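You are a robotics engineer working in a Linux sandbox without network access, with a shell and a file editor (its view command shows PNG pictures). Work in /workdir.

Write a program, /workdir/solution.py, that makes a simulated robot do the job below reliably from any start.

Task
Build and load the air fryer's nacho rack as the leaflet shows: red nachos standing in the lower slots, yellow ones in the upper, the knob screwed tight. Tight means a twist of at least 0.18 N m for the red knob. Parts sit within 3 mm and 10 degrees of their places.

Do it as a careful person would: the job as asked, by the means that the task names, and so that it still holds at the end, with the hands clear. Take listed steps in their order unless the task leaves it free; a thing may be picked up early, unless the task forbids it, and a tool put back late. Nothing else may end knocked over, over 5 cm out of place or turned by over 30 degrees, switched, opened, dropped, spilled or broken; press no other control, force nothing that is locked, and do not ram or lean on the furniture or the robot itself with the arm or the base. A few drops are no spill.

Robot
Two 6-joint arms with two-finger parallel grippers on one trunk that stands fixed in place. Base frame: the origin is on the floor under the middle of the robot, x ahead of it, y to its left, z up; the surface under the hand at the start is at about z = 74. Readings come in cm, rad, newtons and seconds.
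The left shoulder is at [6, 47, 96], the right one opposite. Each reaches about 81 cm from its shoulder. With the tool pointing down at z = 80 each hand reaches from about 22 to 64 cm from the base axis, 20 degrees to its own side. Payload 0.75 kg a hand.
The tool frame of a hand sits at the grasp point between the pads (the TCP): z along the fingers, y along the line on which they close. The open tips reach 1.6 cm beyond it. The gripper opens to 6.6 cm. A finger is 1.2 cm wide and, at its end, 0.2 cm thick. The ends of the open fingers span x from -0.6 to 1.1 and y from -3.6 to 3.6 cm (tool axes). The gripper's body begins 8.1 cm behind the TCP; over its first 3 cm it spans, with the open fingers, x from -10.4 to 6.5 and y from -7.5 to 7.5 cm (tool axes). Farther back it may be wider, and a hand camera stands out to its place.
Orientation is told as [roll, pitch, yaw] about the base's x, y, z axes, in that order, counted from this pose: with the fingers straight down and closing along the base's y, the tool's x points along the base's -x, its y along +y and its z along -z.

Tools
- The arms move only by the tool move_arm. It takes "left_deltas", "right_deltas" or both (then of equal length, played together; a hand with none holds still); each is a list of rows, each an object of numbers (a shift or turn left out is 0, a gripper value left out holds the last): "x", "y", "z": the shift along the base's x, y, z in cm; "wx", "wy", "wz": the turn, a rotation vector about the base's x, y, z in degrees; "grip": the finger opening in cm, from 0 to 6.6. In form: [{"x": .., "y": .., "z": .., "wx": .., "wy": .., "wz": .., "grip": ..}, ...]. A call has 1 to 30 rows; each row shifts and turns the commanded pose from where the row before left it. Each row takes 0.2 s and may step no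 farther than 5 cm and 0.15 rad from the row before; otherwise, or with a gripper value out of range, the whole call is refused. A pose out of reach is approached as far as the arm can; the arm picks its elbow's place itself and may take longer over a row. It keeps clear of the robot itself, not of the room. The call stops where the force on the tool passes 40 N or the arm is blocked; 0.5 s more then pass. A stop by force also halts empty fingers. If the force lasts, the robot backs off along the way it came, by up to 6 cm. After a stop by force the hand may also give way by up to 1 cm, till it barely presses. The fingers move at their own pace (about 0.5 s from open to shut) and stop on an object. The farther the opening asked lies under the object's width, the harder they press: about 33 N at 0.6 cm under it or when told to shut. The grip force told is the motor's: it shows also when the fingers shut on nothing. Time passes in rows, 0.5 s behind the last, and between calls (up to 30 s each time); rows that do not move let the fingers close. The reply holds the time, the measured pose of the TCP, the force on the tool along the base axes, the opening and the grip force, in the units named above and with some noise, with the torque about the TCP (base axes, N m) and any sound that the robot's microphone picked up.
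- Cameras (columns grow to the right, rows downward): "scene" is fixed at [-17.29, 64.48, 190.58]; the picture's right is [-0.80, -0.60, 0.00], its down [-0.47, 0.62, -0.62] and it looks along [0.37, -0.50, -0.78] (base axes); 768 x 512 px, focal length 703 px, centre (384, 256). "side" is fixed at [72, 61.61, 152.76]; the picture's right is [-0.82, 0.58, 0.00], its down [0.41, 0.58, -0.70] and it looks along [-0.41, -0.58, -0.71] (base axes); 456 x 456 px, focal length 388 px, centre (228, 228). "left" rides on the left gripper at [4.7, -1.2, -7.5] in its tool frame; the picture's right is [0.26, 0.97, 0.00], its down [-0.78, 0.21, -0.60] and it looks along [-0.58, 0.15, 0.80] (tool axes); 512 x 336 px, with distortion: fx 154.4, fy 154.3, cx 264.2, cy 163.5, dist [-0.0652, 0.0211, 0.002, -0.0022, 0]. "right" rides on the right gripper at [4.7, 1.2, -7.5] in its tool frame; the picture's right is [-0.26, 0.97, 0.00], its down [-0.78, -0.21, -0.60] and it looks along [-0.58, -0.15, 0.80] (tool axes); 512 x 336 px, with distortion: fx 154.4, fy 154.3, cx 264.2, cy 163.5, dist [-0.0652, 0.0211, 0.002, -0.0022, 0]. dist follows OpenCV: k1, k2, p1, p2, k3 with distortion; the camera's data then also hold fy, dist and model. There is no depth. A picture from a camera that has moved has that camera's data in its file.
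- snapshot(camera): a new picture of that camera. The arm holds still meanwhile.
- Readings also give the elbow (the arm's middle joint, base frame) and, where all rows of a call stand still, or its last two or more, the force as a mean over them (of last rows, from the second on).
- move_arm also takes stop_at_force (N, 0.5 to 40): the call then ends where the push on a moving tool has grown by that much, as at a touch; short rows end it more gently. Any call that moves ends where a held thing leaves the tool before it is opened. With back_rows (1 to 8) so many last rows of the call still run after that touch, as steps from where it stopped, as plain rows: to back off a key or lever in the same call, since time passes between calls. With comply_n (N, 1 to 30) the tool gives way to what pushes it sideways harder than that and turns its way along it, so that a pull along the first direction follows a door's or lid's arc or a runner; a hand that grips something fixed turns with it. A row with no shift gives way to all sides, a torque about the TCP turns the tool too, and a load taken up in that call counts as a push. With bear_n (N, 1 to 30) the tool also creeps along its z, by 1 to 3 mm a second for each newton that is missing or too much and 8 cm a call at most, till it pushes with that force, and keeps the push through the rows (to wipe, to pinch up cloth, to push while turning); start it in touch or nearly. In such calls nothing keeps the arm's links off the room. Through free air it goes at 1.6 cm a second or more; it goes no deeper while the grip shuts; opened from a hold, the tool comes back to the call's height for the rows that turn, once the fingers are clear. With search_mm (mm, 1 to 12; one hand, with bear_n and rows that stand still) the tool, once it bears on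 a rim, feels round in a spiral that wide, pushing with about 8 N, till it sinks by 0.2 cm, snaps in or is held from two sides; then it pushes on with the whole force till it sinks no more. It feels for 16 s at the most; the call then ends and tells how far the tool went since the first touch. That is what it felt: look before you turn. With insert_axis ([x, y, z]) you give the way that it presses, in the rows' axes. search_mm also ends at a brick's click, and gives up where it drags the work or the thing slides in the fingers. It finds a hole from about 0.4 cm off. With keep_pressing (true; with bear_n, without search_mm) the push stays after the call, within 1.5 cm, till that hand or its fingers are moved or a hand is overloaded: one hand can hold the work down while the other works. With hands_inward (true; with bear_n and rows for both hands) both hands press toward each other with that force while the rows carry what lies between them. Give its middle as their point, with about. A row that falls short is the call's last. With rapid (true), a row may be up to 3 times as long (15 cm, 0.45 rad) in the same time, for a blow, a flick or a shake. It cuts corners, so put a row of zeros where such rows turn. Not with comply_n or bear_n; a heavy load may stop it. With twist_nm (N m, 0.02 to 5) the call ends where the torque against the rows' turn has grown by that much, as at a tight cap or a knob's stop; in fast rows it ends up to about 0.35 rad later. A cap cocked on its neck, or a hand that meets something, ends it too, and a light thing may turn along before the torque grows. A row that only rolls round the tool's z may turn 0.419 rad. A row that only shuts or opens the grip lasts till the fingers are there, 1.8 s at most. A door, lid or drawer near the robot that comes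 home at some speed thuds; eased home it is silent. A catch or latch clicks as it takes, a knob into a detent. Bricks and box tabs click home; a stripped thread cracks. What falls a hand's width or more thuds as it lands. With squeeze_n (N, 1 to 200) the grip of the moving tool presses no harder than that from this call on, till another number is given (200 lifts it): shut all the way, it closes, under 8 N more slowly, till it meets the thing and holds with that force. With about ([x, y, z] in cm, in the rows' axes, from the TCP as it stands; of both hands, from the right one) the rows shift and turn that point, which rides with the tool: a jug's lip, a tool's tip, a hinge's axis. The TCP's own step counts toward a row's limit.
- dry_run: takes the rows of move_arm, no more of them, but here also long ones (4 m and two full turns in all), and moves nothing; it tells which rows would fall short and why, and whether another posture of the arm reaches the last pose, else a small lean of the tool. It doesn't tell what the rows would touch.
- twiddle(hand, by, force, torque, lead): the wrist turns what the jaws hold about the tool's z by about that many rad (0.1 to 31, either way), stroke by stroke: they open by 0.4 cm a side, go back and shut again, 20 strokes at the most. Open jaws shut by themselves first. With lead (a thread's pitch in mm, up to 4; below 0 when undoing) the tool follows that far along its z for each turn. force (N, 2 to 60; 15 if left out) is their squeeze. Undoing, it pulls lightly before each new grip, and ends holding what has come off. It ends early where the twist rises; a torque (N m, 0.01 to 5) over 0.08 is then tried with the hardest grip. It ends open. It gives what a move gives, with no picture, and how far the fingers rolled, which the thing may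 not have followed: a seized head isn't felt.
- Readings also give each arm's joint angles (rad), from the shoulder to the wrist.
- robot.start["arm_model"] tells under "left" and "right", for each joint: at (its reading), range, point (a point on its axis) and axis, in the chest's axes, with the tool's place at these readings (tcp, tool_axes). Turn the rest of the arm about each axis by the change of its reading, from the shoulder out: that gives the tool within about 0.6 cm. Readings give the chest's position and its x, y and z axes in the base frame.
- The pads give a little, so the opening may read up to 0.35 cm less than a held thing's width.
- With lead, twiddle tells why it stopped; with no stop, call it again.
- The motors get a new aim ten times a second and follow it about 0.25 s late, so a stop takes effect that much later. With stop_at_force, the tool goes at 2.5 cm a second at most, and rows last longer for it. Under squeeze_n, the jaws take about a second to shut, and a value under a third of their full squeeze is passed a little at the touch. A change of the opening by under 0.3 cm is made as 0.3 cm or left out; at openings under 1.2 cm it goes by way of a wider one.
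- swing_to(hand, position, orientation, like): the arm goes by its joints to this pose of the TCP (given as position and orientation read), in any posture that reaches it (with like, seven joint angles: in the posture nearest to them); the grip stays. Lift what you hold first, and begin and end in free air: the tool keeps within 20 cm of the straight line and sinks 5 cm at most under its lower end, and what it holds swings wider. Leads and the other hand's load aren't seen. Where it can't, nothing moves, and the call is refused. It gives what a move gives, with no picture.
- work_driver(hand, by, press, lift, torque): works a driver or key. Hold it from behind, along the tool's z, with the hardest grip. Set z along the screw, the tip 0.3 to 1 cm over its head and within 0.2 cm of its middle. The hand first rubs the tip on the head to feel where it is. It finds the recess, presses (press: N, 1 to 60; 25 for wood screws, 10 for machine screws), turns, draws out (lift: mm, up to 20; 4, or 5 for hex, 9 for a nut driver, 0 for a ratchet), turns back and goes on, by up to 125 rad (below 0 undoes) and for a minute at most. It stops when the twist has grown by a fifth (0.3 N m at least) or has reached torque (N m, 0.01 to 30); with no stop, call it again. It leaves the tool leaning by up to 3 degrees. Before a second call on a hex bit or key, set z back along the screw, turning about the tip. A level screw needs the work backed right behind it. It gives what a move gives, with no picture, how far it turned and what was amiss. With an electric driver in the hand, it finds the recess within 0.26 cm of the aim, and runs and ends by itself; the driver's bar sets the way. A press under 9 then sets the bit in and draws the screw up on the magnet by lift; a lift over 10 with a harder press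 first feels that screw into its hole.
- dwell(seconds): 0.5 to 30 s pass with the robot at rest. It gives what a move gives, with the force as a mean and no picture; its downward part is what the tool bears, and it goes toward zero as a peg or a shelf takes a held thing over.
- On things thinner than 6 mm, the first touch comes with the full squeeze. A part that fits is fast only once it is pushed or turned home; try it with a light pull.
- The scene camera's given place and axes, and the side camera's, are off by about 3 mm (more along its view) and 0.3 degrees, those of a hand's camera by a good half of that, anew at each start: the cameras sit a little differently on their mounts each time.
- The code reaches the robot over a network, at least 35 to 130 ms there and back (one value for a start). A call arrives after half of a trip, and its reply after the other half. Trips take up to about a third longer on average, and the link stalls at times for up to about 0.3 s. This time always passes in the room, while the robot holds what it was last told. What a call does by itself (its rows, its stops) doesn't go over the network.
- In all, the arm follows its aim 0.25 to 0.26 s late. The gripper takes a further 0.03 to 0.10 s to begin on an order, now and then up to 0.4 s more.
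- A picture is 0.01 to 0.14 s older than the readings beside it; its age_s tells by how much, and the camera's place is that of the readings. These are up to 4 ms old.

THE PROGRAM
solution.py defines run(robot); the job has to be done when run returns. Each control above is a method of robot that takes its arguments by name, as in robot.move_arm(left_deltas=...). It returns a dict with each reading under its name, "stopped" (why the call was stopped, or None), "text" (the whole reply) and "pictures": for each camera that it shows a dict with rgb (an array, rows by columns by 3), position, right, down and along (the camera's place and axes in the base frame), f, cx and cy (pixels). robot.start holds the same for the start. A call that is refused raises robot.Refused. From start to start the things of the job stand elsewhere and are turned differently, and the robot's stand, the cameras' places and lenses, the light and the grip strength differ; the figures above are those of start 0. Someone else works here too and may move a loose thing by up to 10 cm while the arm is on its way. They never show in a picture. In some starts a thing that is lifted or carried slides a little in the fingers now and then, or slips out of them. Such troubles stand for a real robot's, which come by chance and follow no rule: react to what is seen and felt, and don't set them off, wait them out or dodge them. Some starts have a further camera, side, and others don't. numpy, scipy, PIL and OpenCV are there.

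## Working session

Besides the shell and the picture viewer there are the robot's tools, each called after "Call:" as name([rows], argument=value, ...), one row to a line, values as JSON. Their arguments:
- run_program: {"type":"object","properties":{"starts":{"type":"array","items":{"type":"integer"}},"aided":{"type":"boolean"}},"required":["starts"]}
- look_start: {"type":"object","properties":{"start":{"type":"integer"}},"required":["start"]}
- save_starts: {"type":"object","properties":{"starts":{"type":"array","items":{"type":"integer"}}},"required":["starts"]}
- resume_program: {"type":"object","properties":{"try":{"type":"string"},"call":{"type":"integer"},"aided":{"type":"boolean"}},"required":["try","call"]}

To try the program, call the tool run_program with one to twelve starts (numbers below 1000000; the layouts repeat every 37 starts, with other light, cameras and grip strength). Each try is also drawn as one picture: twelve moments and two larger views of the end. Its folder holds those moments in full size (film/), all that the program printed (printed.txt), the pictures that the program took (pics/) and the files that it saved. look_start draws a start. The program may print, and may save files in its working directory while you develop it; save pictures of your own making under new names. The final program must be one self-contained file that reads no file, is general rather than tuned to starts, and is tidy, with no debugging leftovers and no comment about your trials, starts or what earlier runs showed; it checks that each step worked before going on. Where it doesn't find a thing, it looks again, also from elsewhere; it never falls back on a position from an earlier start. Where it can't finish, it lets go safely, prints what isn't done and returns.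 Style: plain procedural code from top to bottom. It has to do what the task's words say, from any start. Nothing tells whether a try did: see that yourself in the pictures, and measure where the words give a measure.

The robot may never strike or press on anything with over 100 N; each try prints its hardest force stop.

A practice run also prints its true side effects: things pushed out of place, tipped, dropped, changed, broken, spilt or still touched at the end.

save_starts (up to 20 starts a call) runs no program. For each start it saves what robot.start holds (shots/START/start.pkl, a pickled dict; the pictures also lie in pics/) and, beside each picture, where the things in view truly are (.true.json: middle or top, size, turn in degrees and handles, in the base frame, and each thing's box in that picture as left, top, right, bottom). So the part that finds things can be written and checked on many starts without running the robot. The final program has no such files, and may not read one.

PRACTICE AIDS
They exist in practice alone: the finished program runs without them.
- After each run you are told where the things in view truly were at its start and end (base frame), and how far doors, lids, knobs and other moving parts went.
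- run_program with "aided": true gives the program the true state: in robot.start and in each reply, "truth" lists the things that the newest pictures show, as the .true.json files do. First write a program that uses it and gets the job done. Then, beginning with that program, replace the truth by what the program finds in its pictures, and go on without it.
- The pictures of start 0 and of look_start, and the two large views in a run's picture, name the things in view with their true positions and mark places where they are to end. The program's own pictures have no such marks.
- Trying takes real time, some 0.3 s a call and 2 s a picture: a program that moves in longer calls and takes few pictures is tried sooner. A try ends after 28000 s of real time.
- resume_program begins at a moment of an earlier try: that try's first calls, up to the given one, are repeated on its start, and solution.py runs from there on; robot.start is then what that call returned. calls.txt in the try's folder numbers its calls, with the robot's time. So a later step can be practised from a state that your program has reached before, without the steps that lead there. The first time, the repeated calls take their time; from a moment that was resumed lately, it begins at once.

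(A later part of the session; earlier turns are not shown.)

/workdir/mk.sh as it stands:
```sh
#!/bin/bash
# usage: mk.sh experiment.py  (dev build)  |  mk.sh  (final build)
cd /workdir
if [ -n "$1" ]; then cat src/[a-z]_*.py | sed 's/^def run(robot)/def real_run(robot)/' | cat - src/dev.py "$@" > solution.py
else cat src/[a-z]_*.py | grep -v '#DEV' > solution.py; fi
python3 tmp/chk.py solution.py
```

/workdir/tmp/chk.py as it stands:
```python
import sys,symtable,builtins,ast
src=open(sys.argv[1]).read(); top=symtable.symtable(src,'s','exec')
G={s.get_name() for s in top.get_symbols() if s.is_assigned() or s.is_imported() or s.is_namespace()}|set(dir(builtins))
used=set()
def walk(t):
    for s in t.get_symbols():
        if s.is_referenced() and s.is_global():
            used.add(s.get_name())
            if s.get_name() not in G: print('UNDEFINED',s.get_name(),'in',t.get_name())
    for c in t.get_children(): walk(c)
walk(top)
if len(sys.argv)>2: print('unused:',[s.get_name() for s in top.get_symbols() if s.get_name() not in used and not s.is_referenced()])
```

```bash
cd /workdir && cat src/g_nacho.py src/dev.py tmp/full.py
```

```text
# ---------------------------------------------------------------- the nachos

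NACHO_PINCH, NACHO_WIDTH = 2.7, 0.3
WALL_HEIGHT, WALL_WIDTH = 1.2, 0.8
HOVER, BRITTLE, RACK_PLAY = 3.5, 9.0, 7.66 * DEG


def slot_pose(holder, k):
    pose = holder.pose @ holder.slots[k]
    return placed(*pose[:3, 3], yaw_of(pose))


def slot_grip(arm, holder, k, lean, pinch=NACHO_PINCH):
    """The better of the two ways to hold a nacho in a slot: its cost and the tool's pose in the slot's frame."""
    best = np.inf, None
    for flip in (0, np.pi):
        grip = pinch_at((0, 0, pinch), flip, lean)
        grasp = slot_pose(holder, k) @ grip
        if comfortable(arm, grasp, 57.6) and comfortable(arm, shift(z=HOVER) @ grasp):
            cost = awkwardness(arm, grasp, holder.opening, [job.pan, arm.stand]) + holder.trouble[k]
            if cost < best[0]:
                best = cost, grip
    return best


def plan_nacho(arm, sources, targets):
    """The cheapest move from one of some slots to one of others, each given as holder and number, or None."""
    best = 60.0, None
    for lean in np.arange(0, 35, 2) * DEG:
        if lean / DEG > best[0] or not sources or not targets:
            break
        ends = [min(((*slot_grip(arm, *slot, lean), slot) for slot in slots), key=lambda end: end[0])
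                for slots in (sources, targets)]
        cost = ends[0][0] + ends[1][0] + lean / DEG
        if cost < best[0]:
            best = cost, SimpleNamespace(arm=arm, lean=lean, source=ends[0][2], target=ends[1][2], cost=cost,
                                         grips=(ends[0][1], ends[1][1]))
    return best[1]


def see_nacho(views, colour, pose, tilt, others=(), spread=(0.4, 0.08, 0.03, 0.04, 0.02, 0.02)):
    """How a nacho stands off the given pose, or None. It may be tipped over by tilt; the others hide it."""
    def paint(view):
        image = PAINTS[colour](view)
        for other in others:
            image[cover(view, apply(other, NACHO))] = np.nan
        return image

    seen, share, count = max((fit(views, paint, [NACHO], pose @ turn(x=angle), spread, (5, 3, 2, 1.5))
                              for angle in sorted({0, -tilt, tilt}, key=abs)), key=lambda found: found[2])
    if VERBOSE: print('  nacho', six(inv(pose) @ seen), round(share, 2), count) #DEV
    return inv(pose) @ seen if share > 0.3 and count > 8 else None


def look_at_slot(arm, holder, k, grip):
    """Hover over a slot and look at it. grip is the tool's pose down there, in the slot's frame."""
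    for just_found in (False, True):
        hover = shift(z=HOVER) @ slot_pose(holder, k) @ grip
        if not reaches(arm, hover, REACH + 0.8):
            return None
        travel(arm, hover, rest=1)
        view = look(arm)
        if see_again(holder, view) or just_found:
            return view
        locate(arm, holder)


def grip_in_slot(arm, grasp, width, force=FIRM):
    """Grip a nacho or a slot's walls from the hover; a nacho breaks under a finger's end. Returns whether they are held."""
    opening = arm.opening
    if lower(arm, grasp, 0.5, BRITTLE) < 0.3 and shut_on(arm, width, force):
        if VERBOSE: print('  took', arm.opening, err(arm, grasp)) #DEV
        return True
    print('MISSED', DEV.n, width, arm.opening, err(arm, grasp)) #DEV
    leave_slot(arm, opening)
    return False


def leave_slot(arm, opening):
    open_to(arm, opening)
    glide(arm, shift(z=2.5) @ where(arm) @ shift(z=-2.0), speed=10.0, rest=1)


def take_nacho(arm, holder, k, grip):
    """Take the nacho out of a slot. Returns its pose in the hand, or None."""
    open_to(arm, holder.opening)
    view = look_at_slot(arm, holder, k, grip)
    if view is None:
        return None
    pose = slot_pose(holder, k)
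    seen = see_nacho([view], holder.load[k], pose, holder.tilt)
    if seen is not None:
        pose = pose @ shift(*seen[:2, 3])
    elif not holder.trouble[k]:
        return None
    if not grip_in_slot(arm, pose @ grip, NACHO_WIDTH):
        return None
    held = inv(where(arm)) @ pose
    glide(arm, shift(z=2.5) @ where(arm), speed=8.0)
    return shift(y=-apply(held, (0, 0, NACHO_PINCH))[1]) @ held


def feel_slide(arm, slot, held):
    """Touch the held nacho down across a slot's walls, since it may have slid. Returns its pose in the hand."""
    across = slot @ turn(z=30 * DEG * np.sign(inverse(arm, slot @ inv(held))[5])) @ inv(held)
    glide(arm, shift(z=HOVER) @ across, speed=8.0, rest=1)
    slide = max(lower(arm, across, 0.4, BRITTLE) - WALL_HEIGHT, 0.0)
    print('SLIDE', DEV.n, round(slide, 2)) #DEV
    held = inv(where(arm)) @ shift(z=-slide) @ where(arm) @ held
    glide(arm, shift(z=2.0) @ where(arm), speed=6.0)
    return held


def set_nacho(arm, holder, k, grip, held, colour):
    """Stand the held nacho in a slot and let go. Returns whether it went in."""
    flip = turn(z=np.pi * round(yaw_of(grip @ held) / np.pi))
    for attempt in range(6):
        view = look_at_slot(arm, holder, k, flip @ inv(held))
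        if view is None:
            return False
        seen = see_nacho([view], colour, view.tool @ held, 0, (), (0.3, 0.15, 0.1, 0.002, 0.02, 0.002))
        aside = shift(y=(0.0 if seen is None else seen[1, 3]) + (0, 0, 0.12, -0.12, 0.2, -0.2)[attempt])
        seated = slot_pose(holder, k) @ flip @ inv(held @ aside)
        left = lower(arm, seated, 0.5, BRITTLE)
        if VERBOSE: print('  set', err(arm, seated)) #DEV
        if left < 0.8 and apart(where(arm)[:3, 3], seated[:3, 3]) < 0.5:
            if left > 0.45: print('SLID', DEV.n, round(left, 2)) #DEV
            leave_slot(arm, holder.opening)
            return True
        print('NOT IN', DEV.n, round(left, 2)) #DEV
        glide(arm, shift(z=2.5) @ where(arm), speed=6.0)
        held = feel_slide(arm, slot_pose(holder, k) @ flip, held)
    return False


def move_nacho(move):
    """Carry a nacho from slot to slot; if it does not go in, put it back. Returns whether it has arrived."""
    arm, (source, i), (target, j) = move.arm, move.source, move.target
    colour = source.load[i]
    print('nacho', DEV.n, arm.side, colour, source.name, i, '->', j, 'lean', round(move.lean / DEG), 'cost', round(move.cost, 1)) #DEV
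    try:
        held = take_nacho(arm, source, i, move.grips[0])
        if held is None:
            source.trouble[i] += 6
            return False
        source.load[i] = None
        if set_nacho(arm, target, j, move.grips[1], held, colour):
            target.load[j] = colour
            return True
        target.trouble[j] += 6
        need(set_nacho(arm, source, i, move.grips[0], held, colour), "a nacho went into no slot")
        source.load[i] = colour
    except Dropped:
        source.load[i] = None
        look(arm); mark('drop%d' % DEV.n) #DEV
    return False


def hover_over_nacho(arm, k):
    """Bring the open hand over a slot of the topmost rack. Returns the grip in the slot's frame, or None."""
    move = plan_nacho(arm, [(job.tier, k)], [(job.tier, k)])
    open_to(arm, job.tier.opening)
    return move.grips[0] if move and look_at_slot(arm, job.tier, k, move.grips[0]) else None


def centre_nacho(arm, k, along):
    """Slide a nacho, which stands so far from its slot's middle, back to the middle."""
    grip = hover_over_nacho(arm, k)
    slot = slot_pose(job.tier, k)
    if grip is not None and grip_in_slot(arm, slot @ shift(along, 0, 0.3) @ grip, NACHO_WIDTH, GENTLE):
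        goal = shift(*-along * slot[:3, 0]) @ where(arm)
        for _ in range(4):
            if VERBOSE: print('  adjust', DEV.n, gap(where(arm), goal)[:3] @ slot[:3, :3], arm.force) #DEV
            if abs(gap(where(arm), goal)[:3] @ slot[:3, 0]) > 0.07:
                drive(arm, [without_reversing(arm, goal)], rest=2)
        arm.holding = 0.0
        squeeze(arm, GENTLE, 0.9)
        leave_slot(arm, job.tier.opening)


def right_nacho(arm, k):
    """Stand a tipped nacho upright: the fingers close in on its tip without gripping it."""
    grip = hover_over_nacho(arm, k)
    if grip is not None:
        if lower(arm, slot_pose(job.tier, k) @ shift(z=1.1) @ grip, 0.5, BRITTLE) < 0.3:
            squeeze(arm, GENTLE, 0.7)
        leave_slot(arm, job.tier.opening)


def inspect_tier(arm):
    """See which nachos stand in the topmost rack. Returns how each stands off its place, None where it is not seen."""
    tier, views = job.tier, []
    open_to(arm, WIDE)
    for aside in (-65, 0, 65, -35, 35, -80, 80):
        if len(views) == 0 or abs(aside) not in (0, 65):
            locate(arm, tier)
        middle = apply(tier.pose, (0, 0, 2.2))
        travel(arm, vantage(arm, middle, 19, bearing(arm.shoulder, middle) + aside * DEG, 30 * DEG), rest=1)
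        view = look(arm)
        if see_again(tier, view):
            view.pose = inv(tier.pose) @ view.pose
            views.append(view)
        if len(views) == 3:
            break
    need(views, "the nachos in the rack could not be seen")
    tier.load = [nacho_colour(views, slot, tier.tilt) for slot in tier.slots]
    stances = []
    for slot, colour in zip(tier.slots, tier.load):
        others = [other for other, there in zip(tier.slots, tier.load) if there and other is not slot]
        stances.append(see_nacho(views, colour, slot, tier.tilt, others) if colour else None)
    print('inspect', DEV.n, len(views), [None if s is None else (round(float(s[0, 3]), 2), round(turn_of(s)[0] / DEG)) for s in stances], true_radii(), [t['yaw'] for t in truth('pan') + truth('rack')]) #DEV
    return stances


def turn_tier(arm, angle):
    """Turn the topmost rack on the post: the fingers shut gently on a slot's walls, where these should be.

    Returns how far it has turned, or None if the walls were not gripped.
    """
    tier, before = job.tier, yaw_of(job.tier.pose)
    k = min(range(8), key=lambda k: slot_grip(arm, tier, k, 0)[0] + 0.2 * apart(arm.shoulder, slot_pose(tier, k)[:3, 3]))
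    grip = slot_grip(arm, tier, k, 0)[1]
    open_to(arm, tier.opening)
    gripped = grip is not None and look_at_slot(arm, tier, k, shift(x=1.1) @ grip) is not None
    if gripped:
        slot = tier.pose @ turn(z=angle) @ tier.slots[k]
        gripped = grip_in_slot(arm, placed(*apply(slot, (1.1, 0, 1.3 - NACHO_PINCH)), yaw_of(slot)) @ grip, WALL_WIDTH, GENTLE)
    if gripped:
        leave_slot(arm, tier.opening)
    else:
        tier.trouble[k] += 1
        bring_pan(arm)
    locate(arm, tier)
    print('turn', DEV.n, gripped, round(angle / DEG, 1), round(wrap(yaw_of(tier.pose) - before) / DEG, 1), [t['yaw'] for t in truth('pan') + truth('rack')]) #DEV
    return wrap(yaw_of(tier.pose) - before) if gripped else None


def centre_tier(arm):
    """Turn the topmost rack square with the pan. It has some play on the post, whose end tells where square is."""
    tier = job.tier
    locate(arm, tier)
    bring_pan(arm)
    for _ in range(12):
        if tier.square is None or apart(tier.square[:3, 3], tier.pose[:3, 3]) > 0.8:
            turned = turn_tier(arm, 5 * DEG)
            if turned is not None and turned < 2 * DEG:
                tier.square = tier.pose @ turn(z=-RACK_PLAY)
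            continue
        askew = wrap(yaw_of(tier.square) - yaw_of(tier.pose))
        if abs(askew) < 1.2 * DEG:
            return
        turn_tier(arm, np.clip(askew, -5 * DEG, 5 * DEG))


def read_stand(arm):
    """See which nachos are in the arm's stand."""
    stand, views = arm.stand, []
    open_to(arm, WIDE)
    locate(arm, stand)
    for along in (-6, 5):
        travel(arm, vantage(arm, apply(stand.pose, (along, 0, 2)), 17, yaw_of(stand.pose) - side_of(arm) * 75 * DEG), rest=1)
        views.append(look(arm))
        see_again(stand, views[-1])
    stand.load = [nacho_colour(views, slot_pose(stand, k), stand.tilt) for k in range(8)]
    print('stand', arm.side, six(stand.pose), stand.load) #DEV


def slide_stand(arm, distance):
    """Slide the arm's stand along its length, by the nacho in its nearest slot or by that slot's walls."""
    stand = arm.stand
    pinch, width = (NACHO_PINCH - 0.4, NACHO_WIDTH) if stand.load[0] else (0.85, WALL_WIDTH)
    grip = min((slot_grip(arm, stand, 0, lean * DEG, pinch) for lean in (0, 10, 20)), key=lambda grip: grip[0])[1]
    need(grip is not None, "the nacho stand is out of reach")
    open_to(arm, stand.opening)
    if look_at_slot(arm, stand, 0, grip) and grip_in_slot(arm, slot_pose(stand, 0) @ grip, width):
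        start = where(arm)
        try:
            glide(arm, shift(*distance * stand.pose[:3, 0]) @ start, speed=4.0, rest=1)
        except Dropped:
            pass
        stand.pose = shift(*where(arm)[:2, 3] - start[:2, 3]) @ stand.pose
        leave_slot(arm, stand.opening)
    locate(arm, stand)


def draw_stand(arm):
    """Draw the stand nearer, if the arm does not reach all of its nachos."""
    read_stand(arm)
    if arm.stand.home is None:
        arm.stand.home = arm.stand.pose
    for _ in range(3):
        ahead, aside = apply(inv(arm.stand.pose), arm.shoulder)[:2] - arm.stand.slots[7][:2, 3]
        excess = -ahead - np.sqrt(57.0 ** 2 - max(abs(aside) - 3, 8) ** 2)
        print('excess', excess) #DEV
        if excess < 0:
            return
        slide_stand(arm, -excess - 0.6)


def return_stand(arm):
    """Push the stand back to where it was."""
    for _ in range(3):
        distance = (inv(arm.stand.pose) @ arm.stand.home)[0, 3]
        print('stand off by', distance) #DEV
        if distance < 1.5:
            return
        slide_stand(arm, distance)


def next_move(main, colour):
    """The next move that brings a nacho of that colour into an empty slot of the topmost rack, or None.

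    The other arm goes first, since it reaches only the slots on its side. Where those that it reaches well are
    too few, the main arm moves nachos on from them.
    """
    other, tier = next(arm for arm in job.arms if arm is not main), job.tier
    empty, full = ([(tier, k) for k in range(8) if bool(tier.load[k]) == filled] for filled in (False, True))
    stock = {arm.side: [(arm.stand, k) for k in range(8) if arm.stand.load[k] == colour] for arm in job.arms}
    direct, blocked = (plan_nacho(other, stock[other.side], slots) for slots in (empty, full))
    if blocked and (direct is None or direct.cost > blocked.cost + 12):
        direct = plan_nacho(main, [blocked.target], empty) or direct
    return direct or plan_nacho(main, stock[main.side], empty)


def fill_tier(main, colour):
    """Stand a nacho of that colour in each slot of the topmost rack, upright and in the slot's middle."""
    tier = job.tier
    for rounds_left in range(13, -1, -1):
        for _ in range(24):
            move = next_move(main, colour)
            if move is None:
                break
            if not move_nacho(move):
                read_stand(move.arm)
                inspect_tier(main)
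                bring_pan(main)
        if not job.knob.foot:
            centre_tier(main)
        stances = inspect_tier(main)
        if tier.load != [colour] * 8:
            for arm in job.arms:
                draw_stand(arm)
            bring_pan(main)
            continue
        alongs = [0.0 if stance is None else stance[0, 3] for stance in stances]
        shifted = [k for k in range(8) if abs(alongs[k]) > (0.15 if rounds_left > 7 else 0.23)]
        tipped = [k for k in range(8) if stances[k] is None or abs(turn_of(stances[k])[0]) > 4.5 * DEG]
        print('fix', shifted, tipped) #DEV
        if not shifted and (not tipped or rounds_left < 2):
            return
        for k in shifted:
            centre_nacho(main, k, alongs[k])
        for k in [] if shifted else tipped:
            right_nacho(main, k)
    raise Unfinished("the %s nachos are not all in place" % colour)


# ---- development wrapper (never part of the final program)
import pickle, base64, zlib, time
np.set_printoptions(precision=2, suppress=True, linewidth=160)
VERBOSE = False
DEV = SimpleNamespace(drives=[], n=0, log=[], moves=[], marks={}, last=None, truth=None)
class Spy:
    def __init__(s, robot): s._r = robot; s.Refused = robot.Refused; s.start = robot.start
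    def __getattr__(s, name):
        f = getattr(s._r, name)
        def call(**kw):
            out = f(**kw); DEV.n += 1
            if name == 'snapshot':
                DEV.truth = out.get('truth')
                import sys
                fr = sys._getframe(1); tag = []
                while fr and len(tag) < 4: tag.append(fr.f_code.co_name); fr = fr.f_back
                arm = [a for a in job.arms if a.side == kw['camera']]
                DEV.log.append(dict(n=DEV.n, cam=kw['camera'], pic=dict(out['pictures'][kw['camera']]), truth=out.get('truth'), tag='<'.join(tag[1:]),
                                    job=freeze(('robot', 'floor'))))
            else:
                DEV.last = out
                DEV.moves.append((DEV.n, name, kw, {k: v for k, v in out.items() if k not in ('pictures', 'truth')}))
            return out
        return call
def freeze(skip):
    keep = [getattr(a, 'views', None) for a in job.arms]
    for a in job.arms: a.views = None
    out = pickle.dumps({k: v for k, v in vars(job).items() if k not in skip})
    for a, v in zip(job.arms, keep): a.views = v
    return out
def mark(name):
    f = job.floor; small = SimpleNamespace(points=f.points[0, 0], edge=(f.edge * 4).clip(0, 100).astype(np.int8), room=(f.room * 4).clip(-100, 100).astype(np.int8), n=len(f.points))
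    DEV.marks[name] = (DEV.n, base64.b64encode(zlib.compress(pickle.dumps((freeze(('robot', 'floor')), small)))).decode())
    print('MARK', name, DEV.n, 't', DEV.last and DEV.last['clock'])
def restore(robot, n, blob):
    state, f = pickle.loads(zlib.decompress(base64.b64decode(blob))); vars(job).update(pickle.loads(state)); job.robot = robot; DEV.n = n
    half = (f.n - 1) / 2 * CELL; job.floor = SimpleNamespace(points=grid(f.points + half, half, CELL, job.table), edge=f.edge / 4, room=f.room / 4)
def dump():
    open("out.txt", "w").write("\n".join(OUT) + "\n")
    pickle.dump(DEV.log, open('log.pkl', 'wb')); pickle.dump(DEV.moves, open('mov.pkl', 'wb')); pickle.dump(DEV.marks, open('marks.pkl', 'wb'))
    pickle.dump(DEV.drives, open('drives.pkl', 'wb'))
    if hasattr(DEV, 'extra'): pickle.dump(DEV.extra, open('extra.pkl', 'wb'))
def err(arm, pose):
    e = gap(pose, where(arm)); return np.r_[e[:3] * 10, e[3:] / DEG].round(1)
def six(p): return np.r_[p[:3, 3], turn_of(turn(z=-yaw_of(p)) @ p)[:2] / DEG, yaw_of(p) / DEG]
import builtins
OUT = []
def print(*a):
    line = " ".join(str(x) for x in a); OUT.append(line)
    if line.startswith(("UNFIN", "DROP", "STOP", "!")): builtins.print(line[:160])
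def run(robot):
    try: experiment(Spy(robot))
    except Unfinished as e: print("UNFINISHED", e)
    finally: dump()
def truth(name):
    T = DEV.truth['things'] if isinstance(DEV.truth, dict) else DEV.truth
    return [t for t in T or [] if name in t['name']]
def brief(reply): return ' | '.join(l for l in reply['text'].split('\n') if not l.startswith(('left', 'right', 'chest', 'clock', 'stops so')))
def true_radii():
    R = truth('rack'); N = truth('nacho')
    if not R: return ''
    top = max(R, key=lambda t: t['centre'][2]) if job.tier.foot > 5 else min(R, key=lambda t: apart(t['centre'], job.tier.pose[:3, 3]))
    out = [None] * 8
    for t in N:
        if apart(t['centre'], top['centre']) < 9 and 0 < t['centre'][2] - top['centre'][2] < 3:
            out[int(round((bearing(top['centre'], t['centre']) - yaw_of(job.tier.pose)) / (45 * DEG))) % 8] = round(float(apart(t['centre'], top['centre'])) - 5.3, 2)
    return out
def experiment(robot):
    global VERBOSE
    VERBOSE = True
    try: real_run(robot)
    except Exception:
        import traceback; print('! CRASH', DEV.n); print(traceback.format_exc())
```

```bash
cd /workdir && cat src/b_see.py src/c_cal.py
```

```text
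# ---------------------------------------------------------------- pictures

UNSEEN, BLUE, WOOD, RED, DARK, GREY = range(6)
CELL = 0.4
TABLE_COLOUR = np.array([128.0, 147.0, 168.0])
FINGER = np.array([(x, y, z) for x, z, thick in ((0.75, 1.7, 0.4), (-0.7, 1.7, 0.4), (1.1, -0.5, 1.2), (1.7, -3.0, 3.4),
                                                  (2.2, -6.0, 3.6), (-2.2, -6.5, 3.6)) for y in (-0.03, thick)])


def camera_pose(picture):
    pose = shift(*picture["position"])
    pose[:3, :3] = Rotation.from_matrix(np.array([picture[k] for k in ("right", "down", "along")]).T).as_matrix()
    return pose


def project(view, points):
    local = apply(inv(view.pose), points)
    depth = np.maximum(local[..., 2], 0.05)
    x, y = np.clip(local[..., 0] / depth, -3, 3), np.clip(local[..., 1] / depth, -3, 3)
    k1, k2, p1, p2, k3 = view.dist
    r = x * x + y * y
    g = 1 + r * (k1 + r * (k2 + r * k3))
    x, y = x * g + 2 * p1 * x * y + p2 * (r + 2 * x * x), y * g + p1 * (r + 2 * y * y) + 2 * p2 * x * y
    return np.stack([x, y], -1) * view.focal + view.centre


def outline(view, body, spacing=2.5):
    """Points round the silhouette of a convex body, and the silhouette's direction at each."""
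    local = apply(inv(view.pose), body)
    flat = local[:, :2] / np.maximum(local[:, 2:], 0.05)
    corners = body[cv2.convexHull(flat.astype(np.float32), returnPoints=False).ravel()]
    sides = np.roll(corners, -1, 0) - corners
    pixels = project(view, corners)
    run = np.r_[0, np.cumsum(np.linalg.norm(np.roll(pixels, -1, 0) - pixels, axis=1) + 1e-9)]
    count = int(np.clip(run[-1] / spacing, 20, 240))
    at = np.interp((np.arange(count) + 0.5) / count * run[-1], run, np.arange(len(run)))
    k = at.astype(int)
    return corners[k] + sides[k] * (at - k)[:, None], sides[k] / np.linalg.norm(sides[k], axis=1)[:, None]


def cover(view, body):
    """The pixels that a convex body hides."""
    mask = np.zeros(view.rgb.shape[:2], np.uint8)
    cv2.fillPoly(mask, [np.rint(project(view, outline(view, body)[0])).astype(np.int32)], 1)
    return mask > 0


def grow(mask, cells):
    size = 2 * cells + 1
    return cv2.dilate(mask.astype(np.uint8), cv2.getStructuringElement(cv2.MORPH_ELLIPSE, (size, size))) > 0


def table_tint(picture):
    """The gains that give the table, the bluest large thing in the picture, its usual colour."""
    rgb = cv2.GaussianBlur(np.asarray(picture["rgb"], np.float32), (0, 0), 2).reshape(-1, 3)
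    rgb = rgb[rgb[:, 1] > 85]
    blueness = np.log(rgb[:, 2] + 1) - np.log(rgb[:, 0] + 1)
    return TABLE_COLOUR / np.median(rgb[blueness > np.percentile(blueness, 96) - 0.1], 0)


def make_view(arm, picture):
    """A picture of a hand's camera, with balanced colours and the camera's true pose."""
    rgb = np.asarray(picture["rgb"])
    view = SimpleNamespace(rgb=(rgb * arm.tint).astype(np.float32), dist=picture.get("dist", np.zeros(5)),
                           focal=np.array([picture["f"], picture.get("fy", picture["f"])]),
                           centre=np.array([picture["cx"], picture["cy"]]) - 0.5,
                           q=inverse(arm, camera_pose(picture) @ inv(arm.mount)))
    view.tool = forward(arm, view.q + arm.offsets)
    view.pose = view.tool @ arm.lens
    fingers = [cover(view, apply(view.tool, (FINGER + (0, arm.opening / 2, 0)) * (1, side, 1))) for side in (-1, 1)]
    view.clear = ~grow(fingers[0] | fingers[1], 2)
    return view


def look(arm):
    return make_view(arm, job.robot.snapshot(camera=arm.side)["pictures"][arm.side])


def labels(view):
    """The kind of colour of each pixel."""
    r, g, b = np.moveaxis(cv2.GaussianBlur(view.rgb, (0, 0), 0.7), 2, 0)
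    warm = r - b > 12 + 0.2 * r
    return np.select([~view.clear, warm & (r > 1.75 * g), warm, g < 80, b - r > 8 + 0.09 * g, g < 95],
                     [UNSEEN, RED, WOOD, DARK, BLUE, DARK], GREY).astype(np.uint8)


def sample(view, image, points):
    """The image's values at points of the room; NaN where the camera does not see them."""
    pixels = project(view, points).astype(np.float32)
    values = cv2.remap(np.where(view.clear, image, np.nan).astype(np.float32), pixels[..., 0], pixels[..., 1],
                       cv2.INTER_LINEAR, borderValue=np.nan)
    return np.where(apply(inv(view.pose), points)[..., 2] > 0.5, values, np.nan)


def grid(middle, half, cell, z):
    steps = np.arange(-round(half / cell), round(half / cell) + 1) * cell
    return np.stack(np.broadcast_arrays(middle[0] + steps[:, None], middle[1] + steps, z), -1)


def find_edges(view, image, bodies, width):
    """Where the image rises most steeply on the way out of each body, near its silhouette."""
    points, along = map(np.concatenate, zip(*[outline(view, body) for body in bodies]))
    pixels = project(view, points)
    normals = (project(view, points + 0.01 * along) - pixels)[:, ::-1] * (1, -1)
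    normals /= np.linalg.norm(normals, axis=1)[:, None] + 1e-12
    steps = np.arange(-width - 1.5, width + 1.51, 0.25)
    probes = pixels[:, None] + normals[:, None] * steps[:, None]
    profile = map_coordinates(image, [probes[..., 1], probes[..., 0]], order=1, cval=np.nan)
    seen = np.isfinite(profile).all(1)
    rise = np.nan_to_num(profile[:, 8:] - profile[:, :-8])
    steps = steps[4:-4]
    k = 2 + (rise * np.exp(-0.3 * (steps / width) ** 2))[:, 2:-2].argmax(1)
    before, peak, after = (rise[np.arange(len(k)), k + d] for d in (-2, 0, 2))
    found = seen & (peak > 7) & (peak >= np.maximum(before, after))
    offset = steps[k] + 0.25 * (before - after) / np.minimum(before - 2 * peak + after, -1e-6)
    return points[found], (pixels + normals * offset[:, None])[found], normals[found], seen.sum()


def fit(views, paint, bodies, pose, spread, widths=(6, 3, 2, 1.5)):
    """Fit a thing's pose to its edges in the views.

    paint(view) gives an image that is lower inside the bodies than outside, NaN where it must not
    be used. spread says how far the pose may be off, along and about the thing's own axes.
    Returns the pose, the share of the visible outline that lies on edges, and how many points do.
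    """
    images = [np.where(view.clear, gaussian_filter(paint(view), 0.6), np.nan) for view in views]
    spread, change = np.array(spread, float), np.zeros(6)
    for width in widths:
        now = pose @ nudge(change * spread)
        edges = [find_edges(view, image, [apply(now, body) for body in bodies], width)
                 for view, image in zip(views, images)]

        def misses(x):
            moved = pose @ nudge(x * spread) @ inv(now)
            return np.concatenate([((project(view, apply(moved, points)) - pixels) * normals).sum(1)
                                   for view, (points, pixels, normals, _) in zip(views, edges)])

        for _ in range(5):
            miss = misses(change)
            slope = np.array([misses(change + 1e-4 * e) - miss for e in np.eye(6)]).T / 1e-4
            weight = 1 / (1 + (miss / (0.25 * width)) ** 2) / (0.5 * width) ** 2
            change -= np.linalg.solve(slope.T * weight @ slope + np.eye(6), slope.T @ (weight * miss) + change)
    good = int((abs(misses(change)) < 0.7).sum())
    return pose @ nudge(change * spread), good / max(sum(edge[3] for edge in edges), 1), good


def ring(radius, z, count=40, x=0.0, y=0.0):
    angles = np.arange(count) * 2 * np.pi / count
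    return np.c_[x + radius * np.cos(angles), y + radius * np.sin(angles), np.full(count, z)]


def top_view(views, middle, half, z):
    """Colour kinds on a level plane, each cell taken from the camera most nearly above it."""
    points = grid(middle, half, CELL, z)
    kinds, nearest = np.zeros(points.shape[:2], np.uint8), np.full(points.shape[:2], np.inf)
    for view in views:
        pixels = project(view, points).astype(np.float32)
        seen = cv2.remap(labels(view), pixels[..., 0], pixels[..., 1], cv2.INTER_NEAREST)
        distance = apart(points.T, view.pose[:3, 3]).T
        better = (seen != UNSEEN) & (distance < nearest) & (apply(inv(view.pose), points)[..., 2] > 0.5)
        kinds[better], nearest[better] = seen[better], distance[better]
    return points, kinds


def stand_out(kinds, wanted, outside):
    """For each cell, how well a shape there has the wanted colours and bare table round it.

    outside holds the distance from the shape's rim for the cells round its middle, below 0 within it.
    """
    means = []
    for part, mask in ((outside < 0, np.isin(kinds, wanted)), ((outside > 0.3) & (outside < 2), kinds > BLUE)):
        kernel = (part / part.sum()).astype(np.float32)
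        share, total = (cv2.filter2D(m.astype(np.float32), -1, kernel, borderType=cv2.BORDER_CONSTANT)
                        for m in (kinds != UNSEEN, mask))
        means.append(np.where(share > 0.35, total / np.maximum(share, 0.35), np.nan))
    return np.nan_to_num(means[0] - 0.7 * means[1])


def find_discs(views, colours, radius, z, near, within):
    """The places near a point where a disc of those colours stands out from the table, best first."""
    points, kinds = top_view(views, near, within + radius + 2, z)
    score = stand_out(kinds, colours, np.hypot(*grid((0, 0), radius + 2, CELL, 0).T[:2]) - radius)
    score *= apart(points.T, near).T <= within
    found = []
    while score.max() > 0.33 and len(found) < 30:
        found.append(points[np.unravel_index(score.argmax(), score.shape)])
        score *= apart(points.T, found[-1]).T > radius + 2
    return found


# ---------------------------------------------------------------- the racks

PLATE = 0.27
HOLE_PLACES = [(r * np.cos(a), r * np.sin(a), size) for r, size in ((6.8, 0.733), (4.8, 0.575))
               for a in (22.5 + 45 * np.arange(8)) * DEG]
HOLES = [ring(size, PLATE, 16, x, y) for x, y, size in HOLE_PLACES]


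def rack_paint(view):
    return view.rgb[..., 0]


def match_holes(view, pose, within, degrees=22.5):
    """The shift and turn in its plane that best lay a rack's holes on dark spots."""
    cell = 0.15
    points = grid((0, 0), within + 7.5, cell, PLATE)
    image = sample(view, np.log(rack_paint(view) + 20), apply(pose, points))
    seen = np.isfinite(image)

    def blur(size):
        return gaussian_filter(np.nan_to_num(image), size / cell) / (gaussian_filter(seen * 1.0, size / cell) + 1e-6)

    spots = gaussian_filter(np.clip(blur(0.75) - blur(0.3), -0.1, 0.1) * seen, 0.2 / cell)
    middle, span = len(points) // 2, int(within / cell)
    best = (-np.inf, pose)
    for yaw in np.arange(-degrees, degrees, 1.5) * DEG:
        cells = middle + np.rint(apply(turn(z=yaw), HOLE_PLACES)[:, :2] / cell).astype(int)
        score = sum(spots[i - span:i + span + 1, j - span:j + span + 1] for i, j in cells)
        i, j = np.unravel_index(score.argmax(), score.shape)
        if score[i, j] > best[0]:
            best = score[i, j], pose @ placed((i - span) * cell, (j - span) * cell, 0, yaw)
    return best[1]


def see_rack_freely(view, near):
    """A rack on the table as a camera of unknown tilt sees it, or None."""
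    for middle in find_discs([view], [GREY], 8.4, job.table + 0.5, near, 13)[:2]:
        guess = match_holes(view, shift(middle[0], middle[1], job.table), 1.2)
        for yaw in (0, 22.5 * DEG):
            pose, share, count = fit([view], rack_paint, HOLES, guess @ turn(z=yaw), (1, 1, 1, 0.08, 0.08, 0.05),
                                     (4, 3, 2, 1.5))
            if share > 0.55 and count > 50:
                return pose
    return None


def solve_calibration(arm, sights):
    """Fit the joints' offsets and the camera's seat so that all views show the rack in one place."""
    last = forward(arm, sights[-1][0] + arm.offsets) @ arm.lens @ sights[-1][1]
    doubt = np.r_[0.012, 0.015, 0.015, 0.06, 0.06, 0.06, [0.15] * 3, [0.004] * 3, 5, 5, 0.1, 1]

    def rack(x):
        return placed(last[0, 3] + x[12], last[1, 3] + x[13], job.table + x[14], yaw_of(last) + x[15])

    def errors(x):
        rows = np.array([gap(rack(x), forward(arm, q + x[:6]) @ arm.mount @ nudge(x[6:12]) @ seen)
                         for q, seen in sights])
        rows[:, 5] = wrap(rows[:, 5], 45 * DEG)
        return rows / (0.04, 0.04, 0.05, 0.004, 0.004, 0.002)

    x = doubt * least_squares(lambda u: np.r_[errors(u * doubt).ravel(), u], np.r_[arm.offsets, [0] * 10] / doubt,
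                              loss="soft_l1", f_scale=2).x
    arm.offsets, arm.lens = x[:6], arm.mount @ nudge(x[6:12])
    return rack(x), abs(errors(x)).max()


def vantage(arm, target, distance, yaw=None, lean=0.0):
    """A pose within reach from which the camera sees the target, clear of the fingers."""
    facing = bearing(arm.shoulder, target)
    yaw = facing if yaw is None else yaw
    back = shift(0.22 * distance - 4.7, 0, 7.5 - distance)
    while abs(wrap(yaw - facing)) < 40 * DEG and lean < 45 * DEG and not reaches(arm, tool_at(target, yaw, lean) @ back):
        lean += 2 * DEG
    pose = tool_at(target, yaw, lean) @ back
    while not reaches(arm, pose):
        pose = shift(*-0.5 * heading(facing)) @ pose
    return pose


CALIBRATION_VIEWS = ((0, 0, 24), (45, 0, 20), (85, 28, 19), (95, 0, 16), (15, 0, 15), (-40, 0, 18), (-85, 28, 19),
                     (-95, 0, 21), (-10, 0, 19))


def calibrate(arm, rack):
    """Look at a rack from many sides, to learn where the hand truly is. Returns the rack's pose."""
    sights = []
    for k in range(3 * len(CALIBRATION_VIEWS)):
        yaw, lean, distance = CALIBRATION_VIEWS[k % len(CALIBRATION_VIEWS)]
        middle = rack[:3, 3]
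        travel(arm, vantage(arm, middle, distance, bearing(arm.shoulder, middle) + yaw * DEG, lean * DEG), 6.0, rest=1)
        view = look(arm)
        seen = see_rack_freely(view, middle)
        if seen is None:
            continue
        sights.append((view.q, inv(view.pose) @ seen))
        rack, worst = solve_calibration(arm, sights)
        if worst > 2.5: print('cal', k, six(seen), worst) #DEV
        while worst > 6 and len(sights) > 1:
            sights.pop(0)
            rack, worst = solve_calibration(arm, sights)
        if len(sights) == len(CALIBRATION_VIEWS):
            return rack
    return None
```

```bash
cd /workdir && cat src/d_find.py; cat tmp/sm.sh; cat tmp/t9.py; cat tmp/ed.py
```

```text
# ---------------------------------------------------------------- the things of the job

def tube(radius, low, high, count=40):
    return np.r_[ring(radius, low, count), ring(radius, high, count)]


def box(length, width, low, high):
    return np.array([(a * length / 2, b * width / 2, z) for a in (-1, 1) for b in (-1, 1) for z in (low, high)])


def dark_paint(view):
    return view.rgb[..., 2]


def black_paint(view):
    return 2 * view.rgb[..., 2] - view.rgb[..., 0]


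def steel_paint(view):
    return -view.rgb[..., 0]


def wood_paint(view):
    return view.rgb[..., 2] - view.rgb[..., 0]


def red_paint(view):
    return 2 * view.rgb[..., 1] - view.rgb[..., 0] - view.rgb[..., 2]


def yellow_paint(view):
    return -red_paint(view)


PAINTS = {"black": black_paint, "red": red_paint, "yellow": yellow_paint, "dark": dark_paint, "wood": wood_paint, "grey": rack_paint}
BOSS, SHOULDER, TIP = 1.1, 8.55, 10.1
POST_TIP = tube(0.3, SHOULDER, TIP, 16)
NACHO = np.array([(x + 0.35 * np.cos(a), y, z + 0.35 * np.sin(a)) for x, z in ((-2.23, 0.35), (2.23, 0.35), (0, 4.15))
                  for a in np.arange(12) * np.pi / 6 for y in (-0.15, 0.15)])
NACHO_BACK = np.array([(side * 2.0 * t, 0, 4.25 - 3.6 * t) for side in (-1, 1) for t in np.linspace(0, 0.6, 6)])

# Each thing's origin is under its middle. z: the height at which its colour is sought; pinch and width: where
# and how thick it is gripped; lean and reach: how far the tool may lean and the arm stretch with it; tilt: how
# far a nacho can tip over in its slots; opening: how wide the fingers may be between them.
THINGS = {
    "pan": dict(colours=[DARK], radius=8.9, height=1.6, z=1.0, pinch=8.0, width=0.95, lean=56, reach=56.3, paint="dark",
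                bodies=[np.r_[ring(8.76, 0, 60), ring(8.9, 1.53, 60)]], spin=1e-4),
    "rack": dict(colours=[GREY], radius=8.45, height=2.1, z=0.5, pinch=1.62, width=2.4, lean=34, reach=57.5, paint="grey",
                 bodies=HOLES, spin=0.3, tilt=9 * DEG, opening=3.0,
                 slots=[turn(z=45 * k * DEG) @ shift(5.3, 0, PLATE) for k in range(8)]),
    "riser": dict(colours=[DARK, GREY], radius=1.35, height=3.57, z=2.2, pinch=1.8, width=2.66, lean=50, reach=REACH,
                  paint="black", bodies=[tube(1.33, 0, 3.57, 24)], spin=1e-4),
    "knob": dict(colours=[RED], radius=1.35, height=3.06, z=2.5, pinch=1.8, width=2.65, lean=48, reach=REACH, paint="red",
                 bodies=[apply(turn(z=22.5 * DEG), tube(1.4, 1.75, 3.06, 8))], spin=0.3),
    "stand": dict(radius=8.0, z=1.2, paint="wood", bodies=[box(25.0, 7.17, 0, 1.17)], spin=0.1, tilt=4 * DEG, opening=2.4,
                  slots=[placed((k - 3.5) * 3.1, 0, 1.2, np.pi / 2) for k in range(8)]),
}


def new_thing(name):
    return SimpleNamespace(name=name, pose=None, foot=0.0, load=[None] * 8, trouble=[0] * 8,
                           square=None, home=None, **THINGS[name])


def refit(thing, view, pose, spread=None):
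    """A thing's pose near the given one, and how well the picture bears it out, from 0 to 1."""
    if spread is None:
        spread = (1, 1, 0.15, 0.02, 0.02, thing.spin) if thing.foot else (1, 1, 0.05, 0.002, 0.002, thing.spin)
    widths = {"rack": (4, 3, 2, 1.5), "stand": (10, 6, 3, 2, 1.5)}.get(thing.name, (6, 3, 2, 1.5))
    pose, share, count = fit([view], PAINTS[thing.paint], thing.bodies, pose, spread, widths)
    if VERBOSE: print('  refit', thing.name, six(pose), round(share, 2), count) #DEV
    unhidden = 1 - 0.04 * sum(map(bool, thing.load)) if thing.name == "rack" else 1
    return pose, share / unhidden * min(1, count / (8 * thing.radius))


def guess_stand(views, near, within):
    """The rough pose of a nacho stand, its long axis pointing away from the robot, in a list."""
    points, kinds = top_view(views, near, within + 15, job.table + 1.5)
    reds = cv2.blur((kinds == RED).astype(np.float32), (25, 25)) > 0.004
    cells, best = grid((0, 0), 15, CELL, 0), (0.45, [])
    for yaw in np.arange(-88, 90, 4) * DEG:
        local = abs(apply(turn(z=-yaw), cells))
        score = stand_out(kinds, [WOOD, RED], np.maximum(local[..., 0] - 12.5, local[..., 1] - 3.7))
        score *= (apart(points.T, near).T <= within) * (0.7 + 0.3 * reds)
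        if score.max() > best[0]:
            best = score.max(), [placed(*points[np.unravel_index(score.argmax(), score.shape)][:2], job.table, yaw)]
    return best[1]


def guesses(thing, view, near, within):
    """Rough poses that a thing may have, within some distance of a place."""
    found, foot = [], job.table + thing.foot
    large = [other for other in job.loose if thing.name == "riser" and other.radius > 2]
    places = [middle for middle in find_discs([view], thing.colours, thing.radius, foot + thing.z, near, within)
              if between_stands(middle) and all(apart(middle, other.pose[:3, 3]) > 8.5 for other in large)]
    for middle in places[:6]:
        guess = shift(middle[0], middle[1], foot)
        if thing.name == "rack":
            guess = match_holes(view, guess, 1.2)
        if thing.name in ("rack", "knob"):
            found += [guess, guess @ turn(z=22.5 * DEG)]
        else:
            found += [shift(*k * heading(bearing(view.pose[:3, 3], middle))) @ guess for k in (0, -0.9, 0.9)]
    return found


def seek(thing, views, near, within):
    """The pose of a thing that stands within some distance of a place, or None."""
    rough = guess_stand(views, near, within) if thing.name == "stand" else None
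    best = 0.25 if rough else 0.55, None
    for view in views:
        for guess in guesses(thing, view, near, within) if rough is None else rough:
            pose, merit = refit(thing, view, guess)
            if thing.radius < 2:
                rim = outline(view, apply(pose, thing.bodies[0]))[0]
                merit *= np.isfinite(sample(view, view.clear, rim[None])).mean() ** 0.5
            merit -= 0.004 * apart(pose[:3, 3], view.pose[:3, 3])
            if merit > best[0]:
                best = merit, pose
    return best[1]


def note(thing, pose):
    """Keep a thing's pose. A rack on the post keeps the order of its slots, and tells where the pan is."""
    if thing is job.pan:
        pose = placed(*pose[:3, 3], yaw_of(thing.pose))
    if thing is job.tier:
        pose = pose @ turn(z=45 * DEG * round((yaw_of(thing.pose) - yaw_of(pose)) / (45 * DEG)))
        note(job.pan, shift(z=-thing.foot) @ pose)
    thing.pose = pose


def see_again(thing, view):
    """Refine a thing's pose from a picture. Returns whether it is still about where it was."""
    pose, merit = refit(thing, view, thing.pose)
    if merit < 0.45 and thing.name == "rack":
        pose, merit = refit(thing, view, match_holes(view, thing.pose, 0.9, 9))
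    if merit >= 0.45:
        note(thing, pose)
    return merit >= 0.45


def see_post(view):
    """Refine the pan's place from the bright tip of its post."""
    pose, share, count = fit([view], steel_paint, [POST_TIP], job.pan.pose, (0.3, 0.3, 0.02, 1e-4, 1e-4, 1e-4),
                             (5, 3, 2, 1.5))
    if VERBOSE: print('  post', six(pose), share, count) #DEV
    if share > 0.45 and count > 8 and apart(pose[:3, 3], job.pan.pose[:3, 3]) < 0.3:
        note(job.pan, pose)


def square_up(view, rack):
    """Turn a rack's pose by an eighth if need be, so that its axes lie as the square hole in its hub."""
    hole = box(0.95, 0.95, 2.09, 2.1)
    fits = [fit([view], rack_paint, [hole], rack.pose @ turn(z=yaw), (0.05, 0.05, 0.02, 1e-4, 1e-4, 1e-4), (2, 1.5))[1]
            for yaw in (0, 45 * DEG)]
    if VERBOSE: print('  square', fits) #DEV
    if fits[1] > fits[0]:
        rack.pose = rack.pose @ turn(z=45 * DEG)


def between_stands(point):
    return all(arm.stand.pose is None or side_of(arm) * apply(inv(arm.stand.pose), point)[1] < -3.5 for arm in job.arms)


def nacho_colour(views, pose, tilt):
    """'red' or 'yellow' for a nacho that stands at the pose, upright or tipped over by tilt, else None."""
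    value = 0.0
    for angle in (0, -tilt, tilt):
        values = [sample(view, red_paint(view), apply(pose @ turn(x=angle), NACHO_BACK)[None]) for view in views]
        if np.isfinite(values).sum() > 3:
            value = max(value, np.nanmedian(values), key=abs)
    if VERBOSE: print('  chroma', round(value)) #DEV
    return "red" if value < -20 else "yellow" if value > 12 else None


def floor_plan(views, near):
    """For each cell of the table: how far it is from the table's edge, and from things that are no parts of the job."""
    points, kinds = top_view(views, near, 70, job.table)
    blue = cv2.morphologyEx((kinds == BLUE).astype(np.uint8), cv2.MORPH_OPEN, np.ones((3, 3)))
    _, parts, stats, _ = cv2.connectedComponentsWithStats(blue)
    large = np.isin(parts, 1 + np.flatnonzero(stats[1:, cv2.CC_STAT_AREA] > 0.1 * stats[1:, cv2.CC_STAT_AREA].max()))
    table = np.zeros_like(blue)
    cv2.fillConvexPoly(table, cv2.convexHull(cv2.findNonZero(large.astype(np.uint8))), 1)
    taken = (table > 0) & (blue == 0)
    for x, y, radius, top in obstacles():
        taken &= apart(points.T, (x, y)).T > radius + 2.5
    taken = cv2.morphologyEx(taken.astype(np.uint8), cv2.MORPH_OPEN, np.ones((7, 7)))
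    edge, room, depth = (CELL * cv2.distanceTransform(m, cv2.DIST_L2, cv2.DIST_MASK_PRECISE)
                         for m in (table, 1 - taken, taken))
    return SimpleNamespace(points=points, edge=edge, room=room - depth)


def obstacles(without=()):
    """The things of the job as upright cylinders: x, y, radius and the height of the top."""
    found = []
    for thing in job.loose + [arm.stand for arm in job.arms]:
        if any(thing is other for other in without):
            continue
        if thing.name == "stand":
            found += [(*(thing.pose @ slot)[:2, 3], 3.8, job.table + 5.7) for slot in thing.slots]
        else:
            found.append((*thing.pose[:2, 3], thing.radius, job.table + thing.height))
    return found


# ---------------------------------------------------------------- looking round

def side_of(arm):
    return np.sign(arm.shoulder[1])


def park(arm):
    """Raise the hand and take it back to its own side."""
    home = tool_at(arm.shoulder + 30 * heading(-10 * DEG * side_of(arm)) + (0, 0, job.table + 24 - arm.shoulder[2]), 0)
    if apart(where(arm)[:3, 3], home[:3, 3]) > 3:
        travel(arm, home)


def travel(arm, pose, clear=None, **options):
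    """Go up, across at a safe height over the table, and down to the pose. The other arm makes way first."""
    if job.busy is not arm:
        other, job.busy = job.busy, None
        if other is not None:
            park(other)
        job.busy = arm
    if clear is None:
        clear = job.top + (6.5 if arm.holding else 4.0)
    stops = []
    for end in (where(arm), pose):
        high = shift(z=max(job.table + clear - end[2, 3], 0)) @ end
        while not reaches(arm, high) and high[2, 3] > end[2, 3] + 0.1:
            high = shift(*-0.3 * heading(bearing(arm.shoulder, high[:3, 3]))) @ high
        stops.append(high)
    return glide(arm, *stops, pose, **options)


def look_over(arm, middle, aside=0.0):
    """Pictures from high up that together show the table round a point."""
    views = []
    for ahead in (-15, 2, 19):
        travel(arm, vantage(arm, np.r_[middle[0] + ahead, middle[1] + aside, job.table], 36, 0.0))
        views.append(look(arm))
    return views


def locate(arm, thing):
    """Look for a thing where it was last seen, then farther round. Returns the pictures."""
    thing = job.tier if thing is job.pan and job.tier else thing
    last = thing.pose[:3, 3]
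    for distance, within in ((22, 12), (32, 16), (None, 45)):
        if distance is None:
            views = look_over(arm, last, 8 * side_of(arm))
        else:
            travel(arm, vantage(arm, last + (0, 0, thing.z), distance), rest=1)
            views = [look(arm)]
            if thing.radius > 2 and see_again(thing, views[0]):
                return views
        pose = seek(thing, views, last, within)
        if pose is not None:
            note(thing, pose)
            return views
    raise Unfinished("the %s was not found" % thing.name)


def agree_on_pan(middle):
    """Turn each arm's frame about its shoulder till both arms see the pan in the same place."""
    seen = [seek(job.pan, arm.views, middle, 40) for arm in job.arms]
    if any(pose is None for pose in seen):
        return
    levers = [np.cross((0, 0, 1), pose[:3, 3] - arm.shoulder)[:2] for arm, pose in zip(job.arms, seen)]
    angles = np.linalg.solve(np.c_[levers[0], -levers[1]], seen[1][:2, 3] - seen[0][:2, 3])
    print('agree', angles * 1000) #DEV
    if abs(angles).max() < 0.04:
        for arm, angle in zip(job.arms, angles):
            swing = shift(*arm.shoulder) @ turn(z=angle) @ shift(*-arm.shoulder)
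            arm.offsets[0] += angle
            for thing in arm.views + [arm.rack]:
                thing.pose = swing @ thing.pose


def survey():
    """Calibrate both arms on their racks, find all the things and map the table."""
    for arm in job.arms:
        home = arm.shoulder + 45 * heading(-33 * DEG * side_of(arm))
        seen = [make_view(arm, job.robot.start["pictures"][arm.side])]
        for aside in (0, -10, 10, None):
            places = find_discs(seen, [GREY], 8.4, job.table + 0.5, home, 24)
            arm.rack.pose = calibrate(arm, shift(*places[0])) if places else None
            if arm.rack.pose is not None or aside is None:
                break
            seen = look_over(arm, home, aside)
        need(arm.rack.pose is not None, "the %s rack was not found" % arm.side)
        arm.views = look_over(arm, arm.rack.pose[:3, 3])
    middle = (job.arms[0].rack.pose[:3, 3] + job.arms[1].rack.pose[:3, 3]) / 2
    agree_on_pan(middle)
    for aside in (-12, 12, None):
        views = job.arms[0].views + job.arms[1].views
        for arm in job.arms:
            if arm.stand.pose is None:
                arm.stand.pose = seek(arm.stand, arm.views, arm.rack.pose[:3, 3] + (5, 18 * side_of(arm), 0), 22)
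        for part in job.loose:
            if part.pose is None and (part is job.pan or job.pan.pose is not None):
                part.pose = seek(part, views, middle, 45)
        missing = [thing.name for thing in job.loose + [arm.stand for arm in job.arms] if thing.pose is None]
        if not missing or aside is None:
            break
        for arm in job.arms:
            arm.views = look_over(arm, arm.rack.pose[:3, 3] + (4, 0, 0), aside * side_of(arm))
    need(not missing, "not found: " + ", ".join(missing))
    job.floor = floor_plan(views, middle)
    for arm in job.arms: arm.views = None #DEV


def begin(robot):
    job.robot, job.table, job.busy, job.tier, job.top = robot, 74.0, None, None, TIP
    job.arms = [new_arm(side, robot.start) for side in ("left", "right")]
    job.pan, job.riser, job.knob = job.loose = [new_thing(name) for name in ("pan", "riser", "knob")]
    for arm in job.arms:
        arm.rack, arm.stand = new_thing("rack"), new_thing("stand")
        job.loose.append(arm.rack)
    take(robot.start)


#!/bin/bash
# sm.sh RUN [pattern]
for d in /workdir/runs/$1*; do echo "== $(basename $d)"; grep -E "${2:-^(inspect|tighten|knob over|MISS|NOT IN|wiggle|DROP|UNFIN|POSTURE|!|carry|stand off|Not done|Trace)}" $d/out.txt | cut -c1-170; done
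import sys,pickle,glob,numpy as np
np.set_printoptions(precision=2,suppress=True,linewidth=170)
step=int(sys.argv[2]) if len(sys.argv)>2 else 0
for dname in sorted(glob.glob(f'/workdir/runs/{sys.argv[1]}*')):
    L=pickle.load(open(dname+'/log.pkl','rb')); K=pickle.load(open(dname+'/marks.pkl','rb')); marks=sorted((v[0],k) for k,v in K.items() if len(k)==1)
    S=[]
    for e in L:
        T=e['truth']; T=T['things'] if isinstance(T,dict) else T
        pan=[t for t in T or [] if 'pan' in t['name']]
        if not pan: continue
        p=pan[0]; R=[t for t in T if 'rack' in t['name'] and abs(t['foot_top_z'][0]-75.1)<.15]
        if not R: continue
        r=np.full(8,np.nan)
        for t in T:
            d=np.subtract(t['centre'],R[0]['centre'])
            if 'red' in t['name'] and abs(np.hypot(*d[:2])-5.3)<.7 and abs(t['foot_top_z'][0]-75.4)<.15:
                r[int(round((np.degrees(np.arctan2(d[1],d[0]))-p['yaw'])/45))%8]=np.hypot(*d[:2])-5.3
        if np.isfinite(r).all(): S.append((e['n'],r,e['tag'],p))
    print(dname[-8:],end=' ')
    if not S: print(); continue
    for n,k in marks:
        if k in '4567':
            s=min(S,key=lambda s:abs(s[0]-n)); print(f'|{k}| {s[1].mean():.2f}',end=' ')
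    print('last',S[-1][1],'pan',S[-1][3]['centre'][:2])
    if step:
        last=None
        for n,r,tag,p in S:
            if last is None or abs(r-last).max()>.12 or abs(r.mean()-last.mean())>.03: print('   ',n,tag[:32].ljust(32),r,round(r.mean(),2),p['centre'][:2],p['yaw'],p['tilt']); last=r
def sub(f,a,b,n=1):
    s=open(f).read(); assert s.count(a)>=1,(f,a); assert n==0 or s.count(a)==n,(f,a,s.count(a)); open(f,'w').write(s.replace(a,b))
def cut(f,start,end,new=''):
    s=open(f).read(); i=s.index(start); j=s.index(end,i) if end else len(s); open(f,'w').write(s[:i]+new+s[j:])
A,B,C,D,E,F,G,H=['/workdir/src/%s.py'%n for n in 'a_arm b_see c_cal d_find e_hand f_stack g_nacho h_run'.split()]
```

```bash
cd /workdir && for r in 036 038 039 045; do for d in runs/${r}_*; do echo "$(basename $d) $(stat -c %y $d/out.txt | cut -c1-19)"; done | sort -k2 | tr '\n' ';'; echo; done; nproc; df -h /workdir | tail -1; du -sh runs; ./mk.sh tmp/full.py
```

```text
036_start3 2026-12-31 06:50:55;036_start0 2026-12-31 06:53:47;036_start5 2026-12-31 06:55:13;036_start7 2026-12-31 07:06:15;036_start11 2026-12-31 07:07:11;036_start8 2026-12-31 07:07:39;036_start2 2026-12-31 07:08:07;036_start9 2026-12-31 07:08:56;036_start4 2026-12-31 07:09:20;036_start12 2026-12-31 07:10:08;036_start10 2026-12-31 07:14:33;036_start16 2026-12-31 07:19:51;
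038_start3 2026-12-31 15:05:52;038_start10 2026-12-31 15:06:56;038_start0 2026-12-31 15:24:02;038_start5 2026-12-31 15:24:05;038_start9 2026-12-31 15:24:42;038_start16 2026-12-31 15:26:49;
039_start10 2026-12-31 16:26:37;039_start0 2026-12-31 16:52:01;039_start3 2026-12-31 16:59:05;039_start16 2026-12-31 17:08:39;039_start13 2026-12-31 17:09:14;039_start14 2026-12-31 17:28:58;
045_start16 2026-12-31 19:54:13;045_start11 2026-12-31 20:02:28;045_start14 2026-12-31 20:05:12;045_start6 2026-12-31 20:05:14;
2
/dev/vda        252G  7.2G   74G   9% /
5.5G	runs
```

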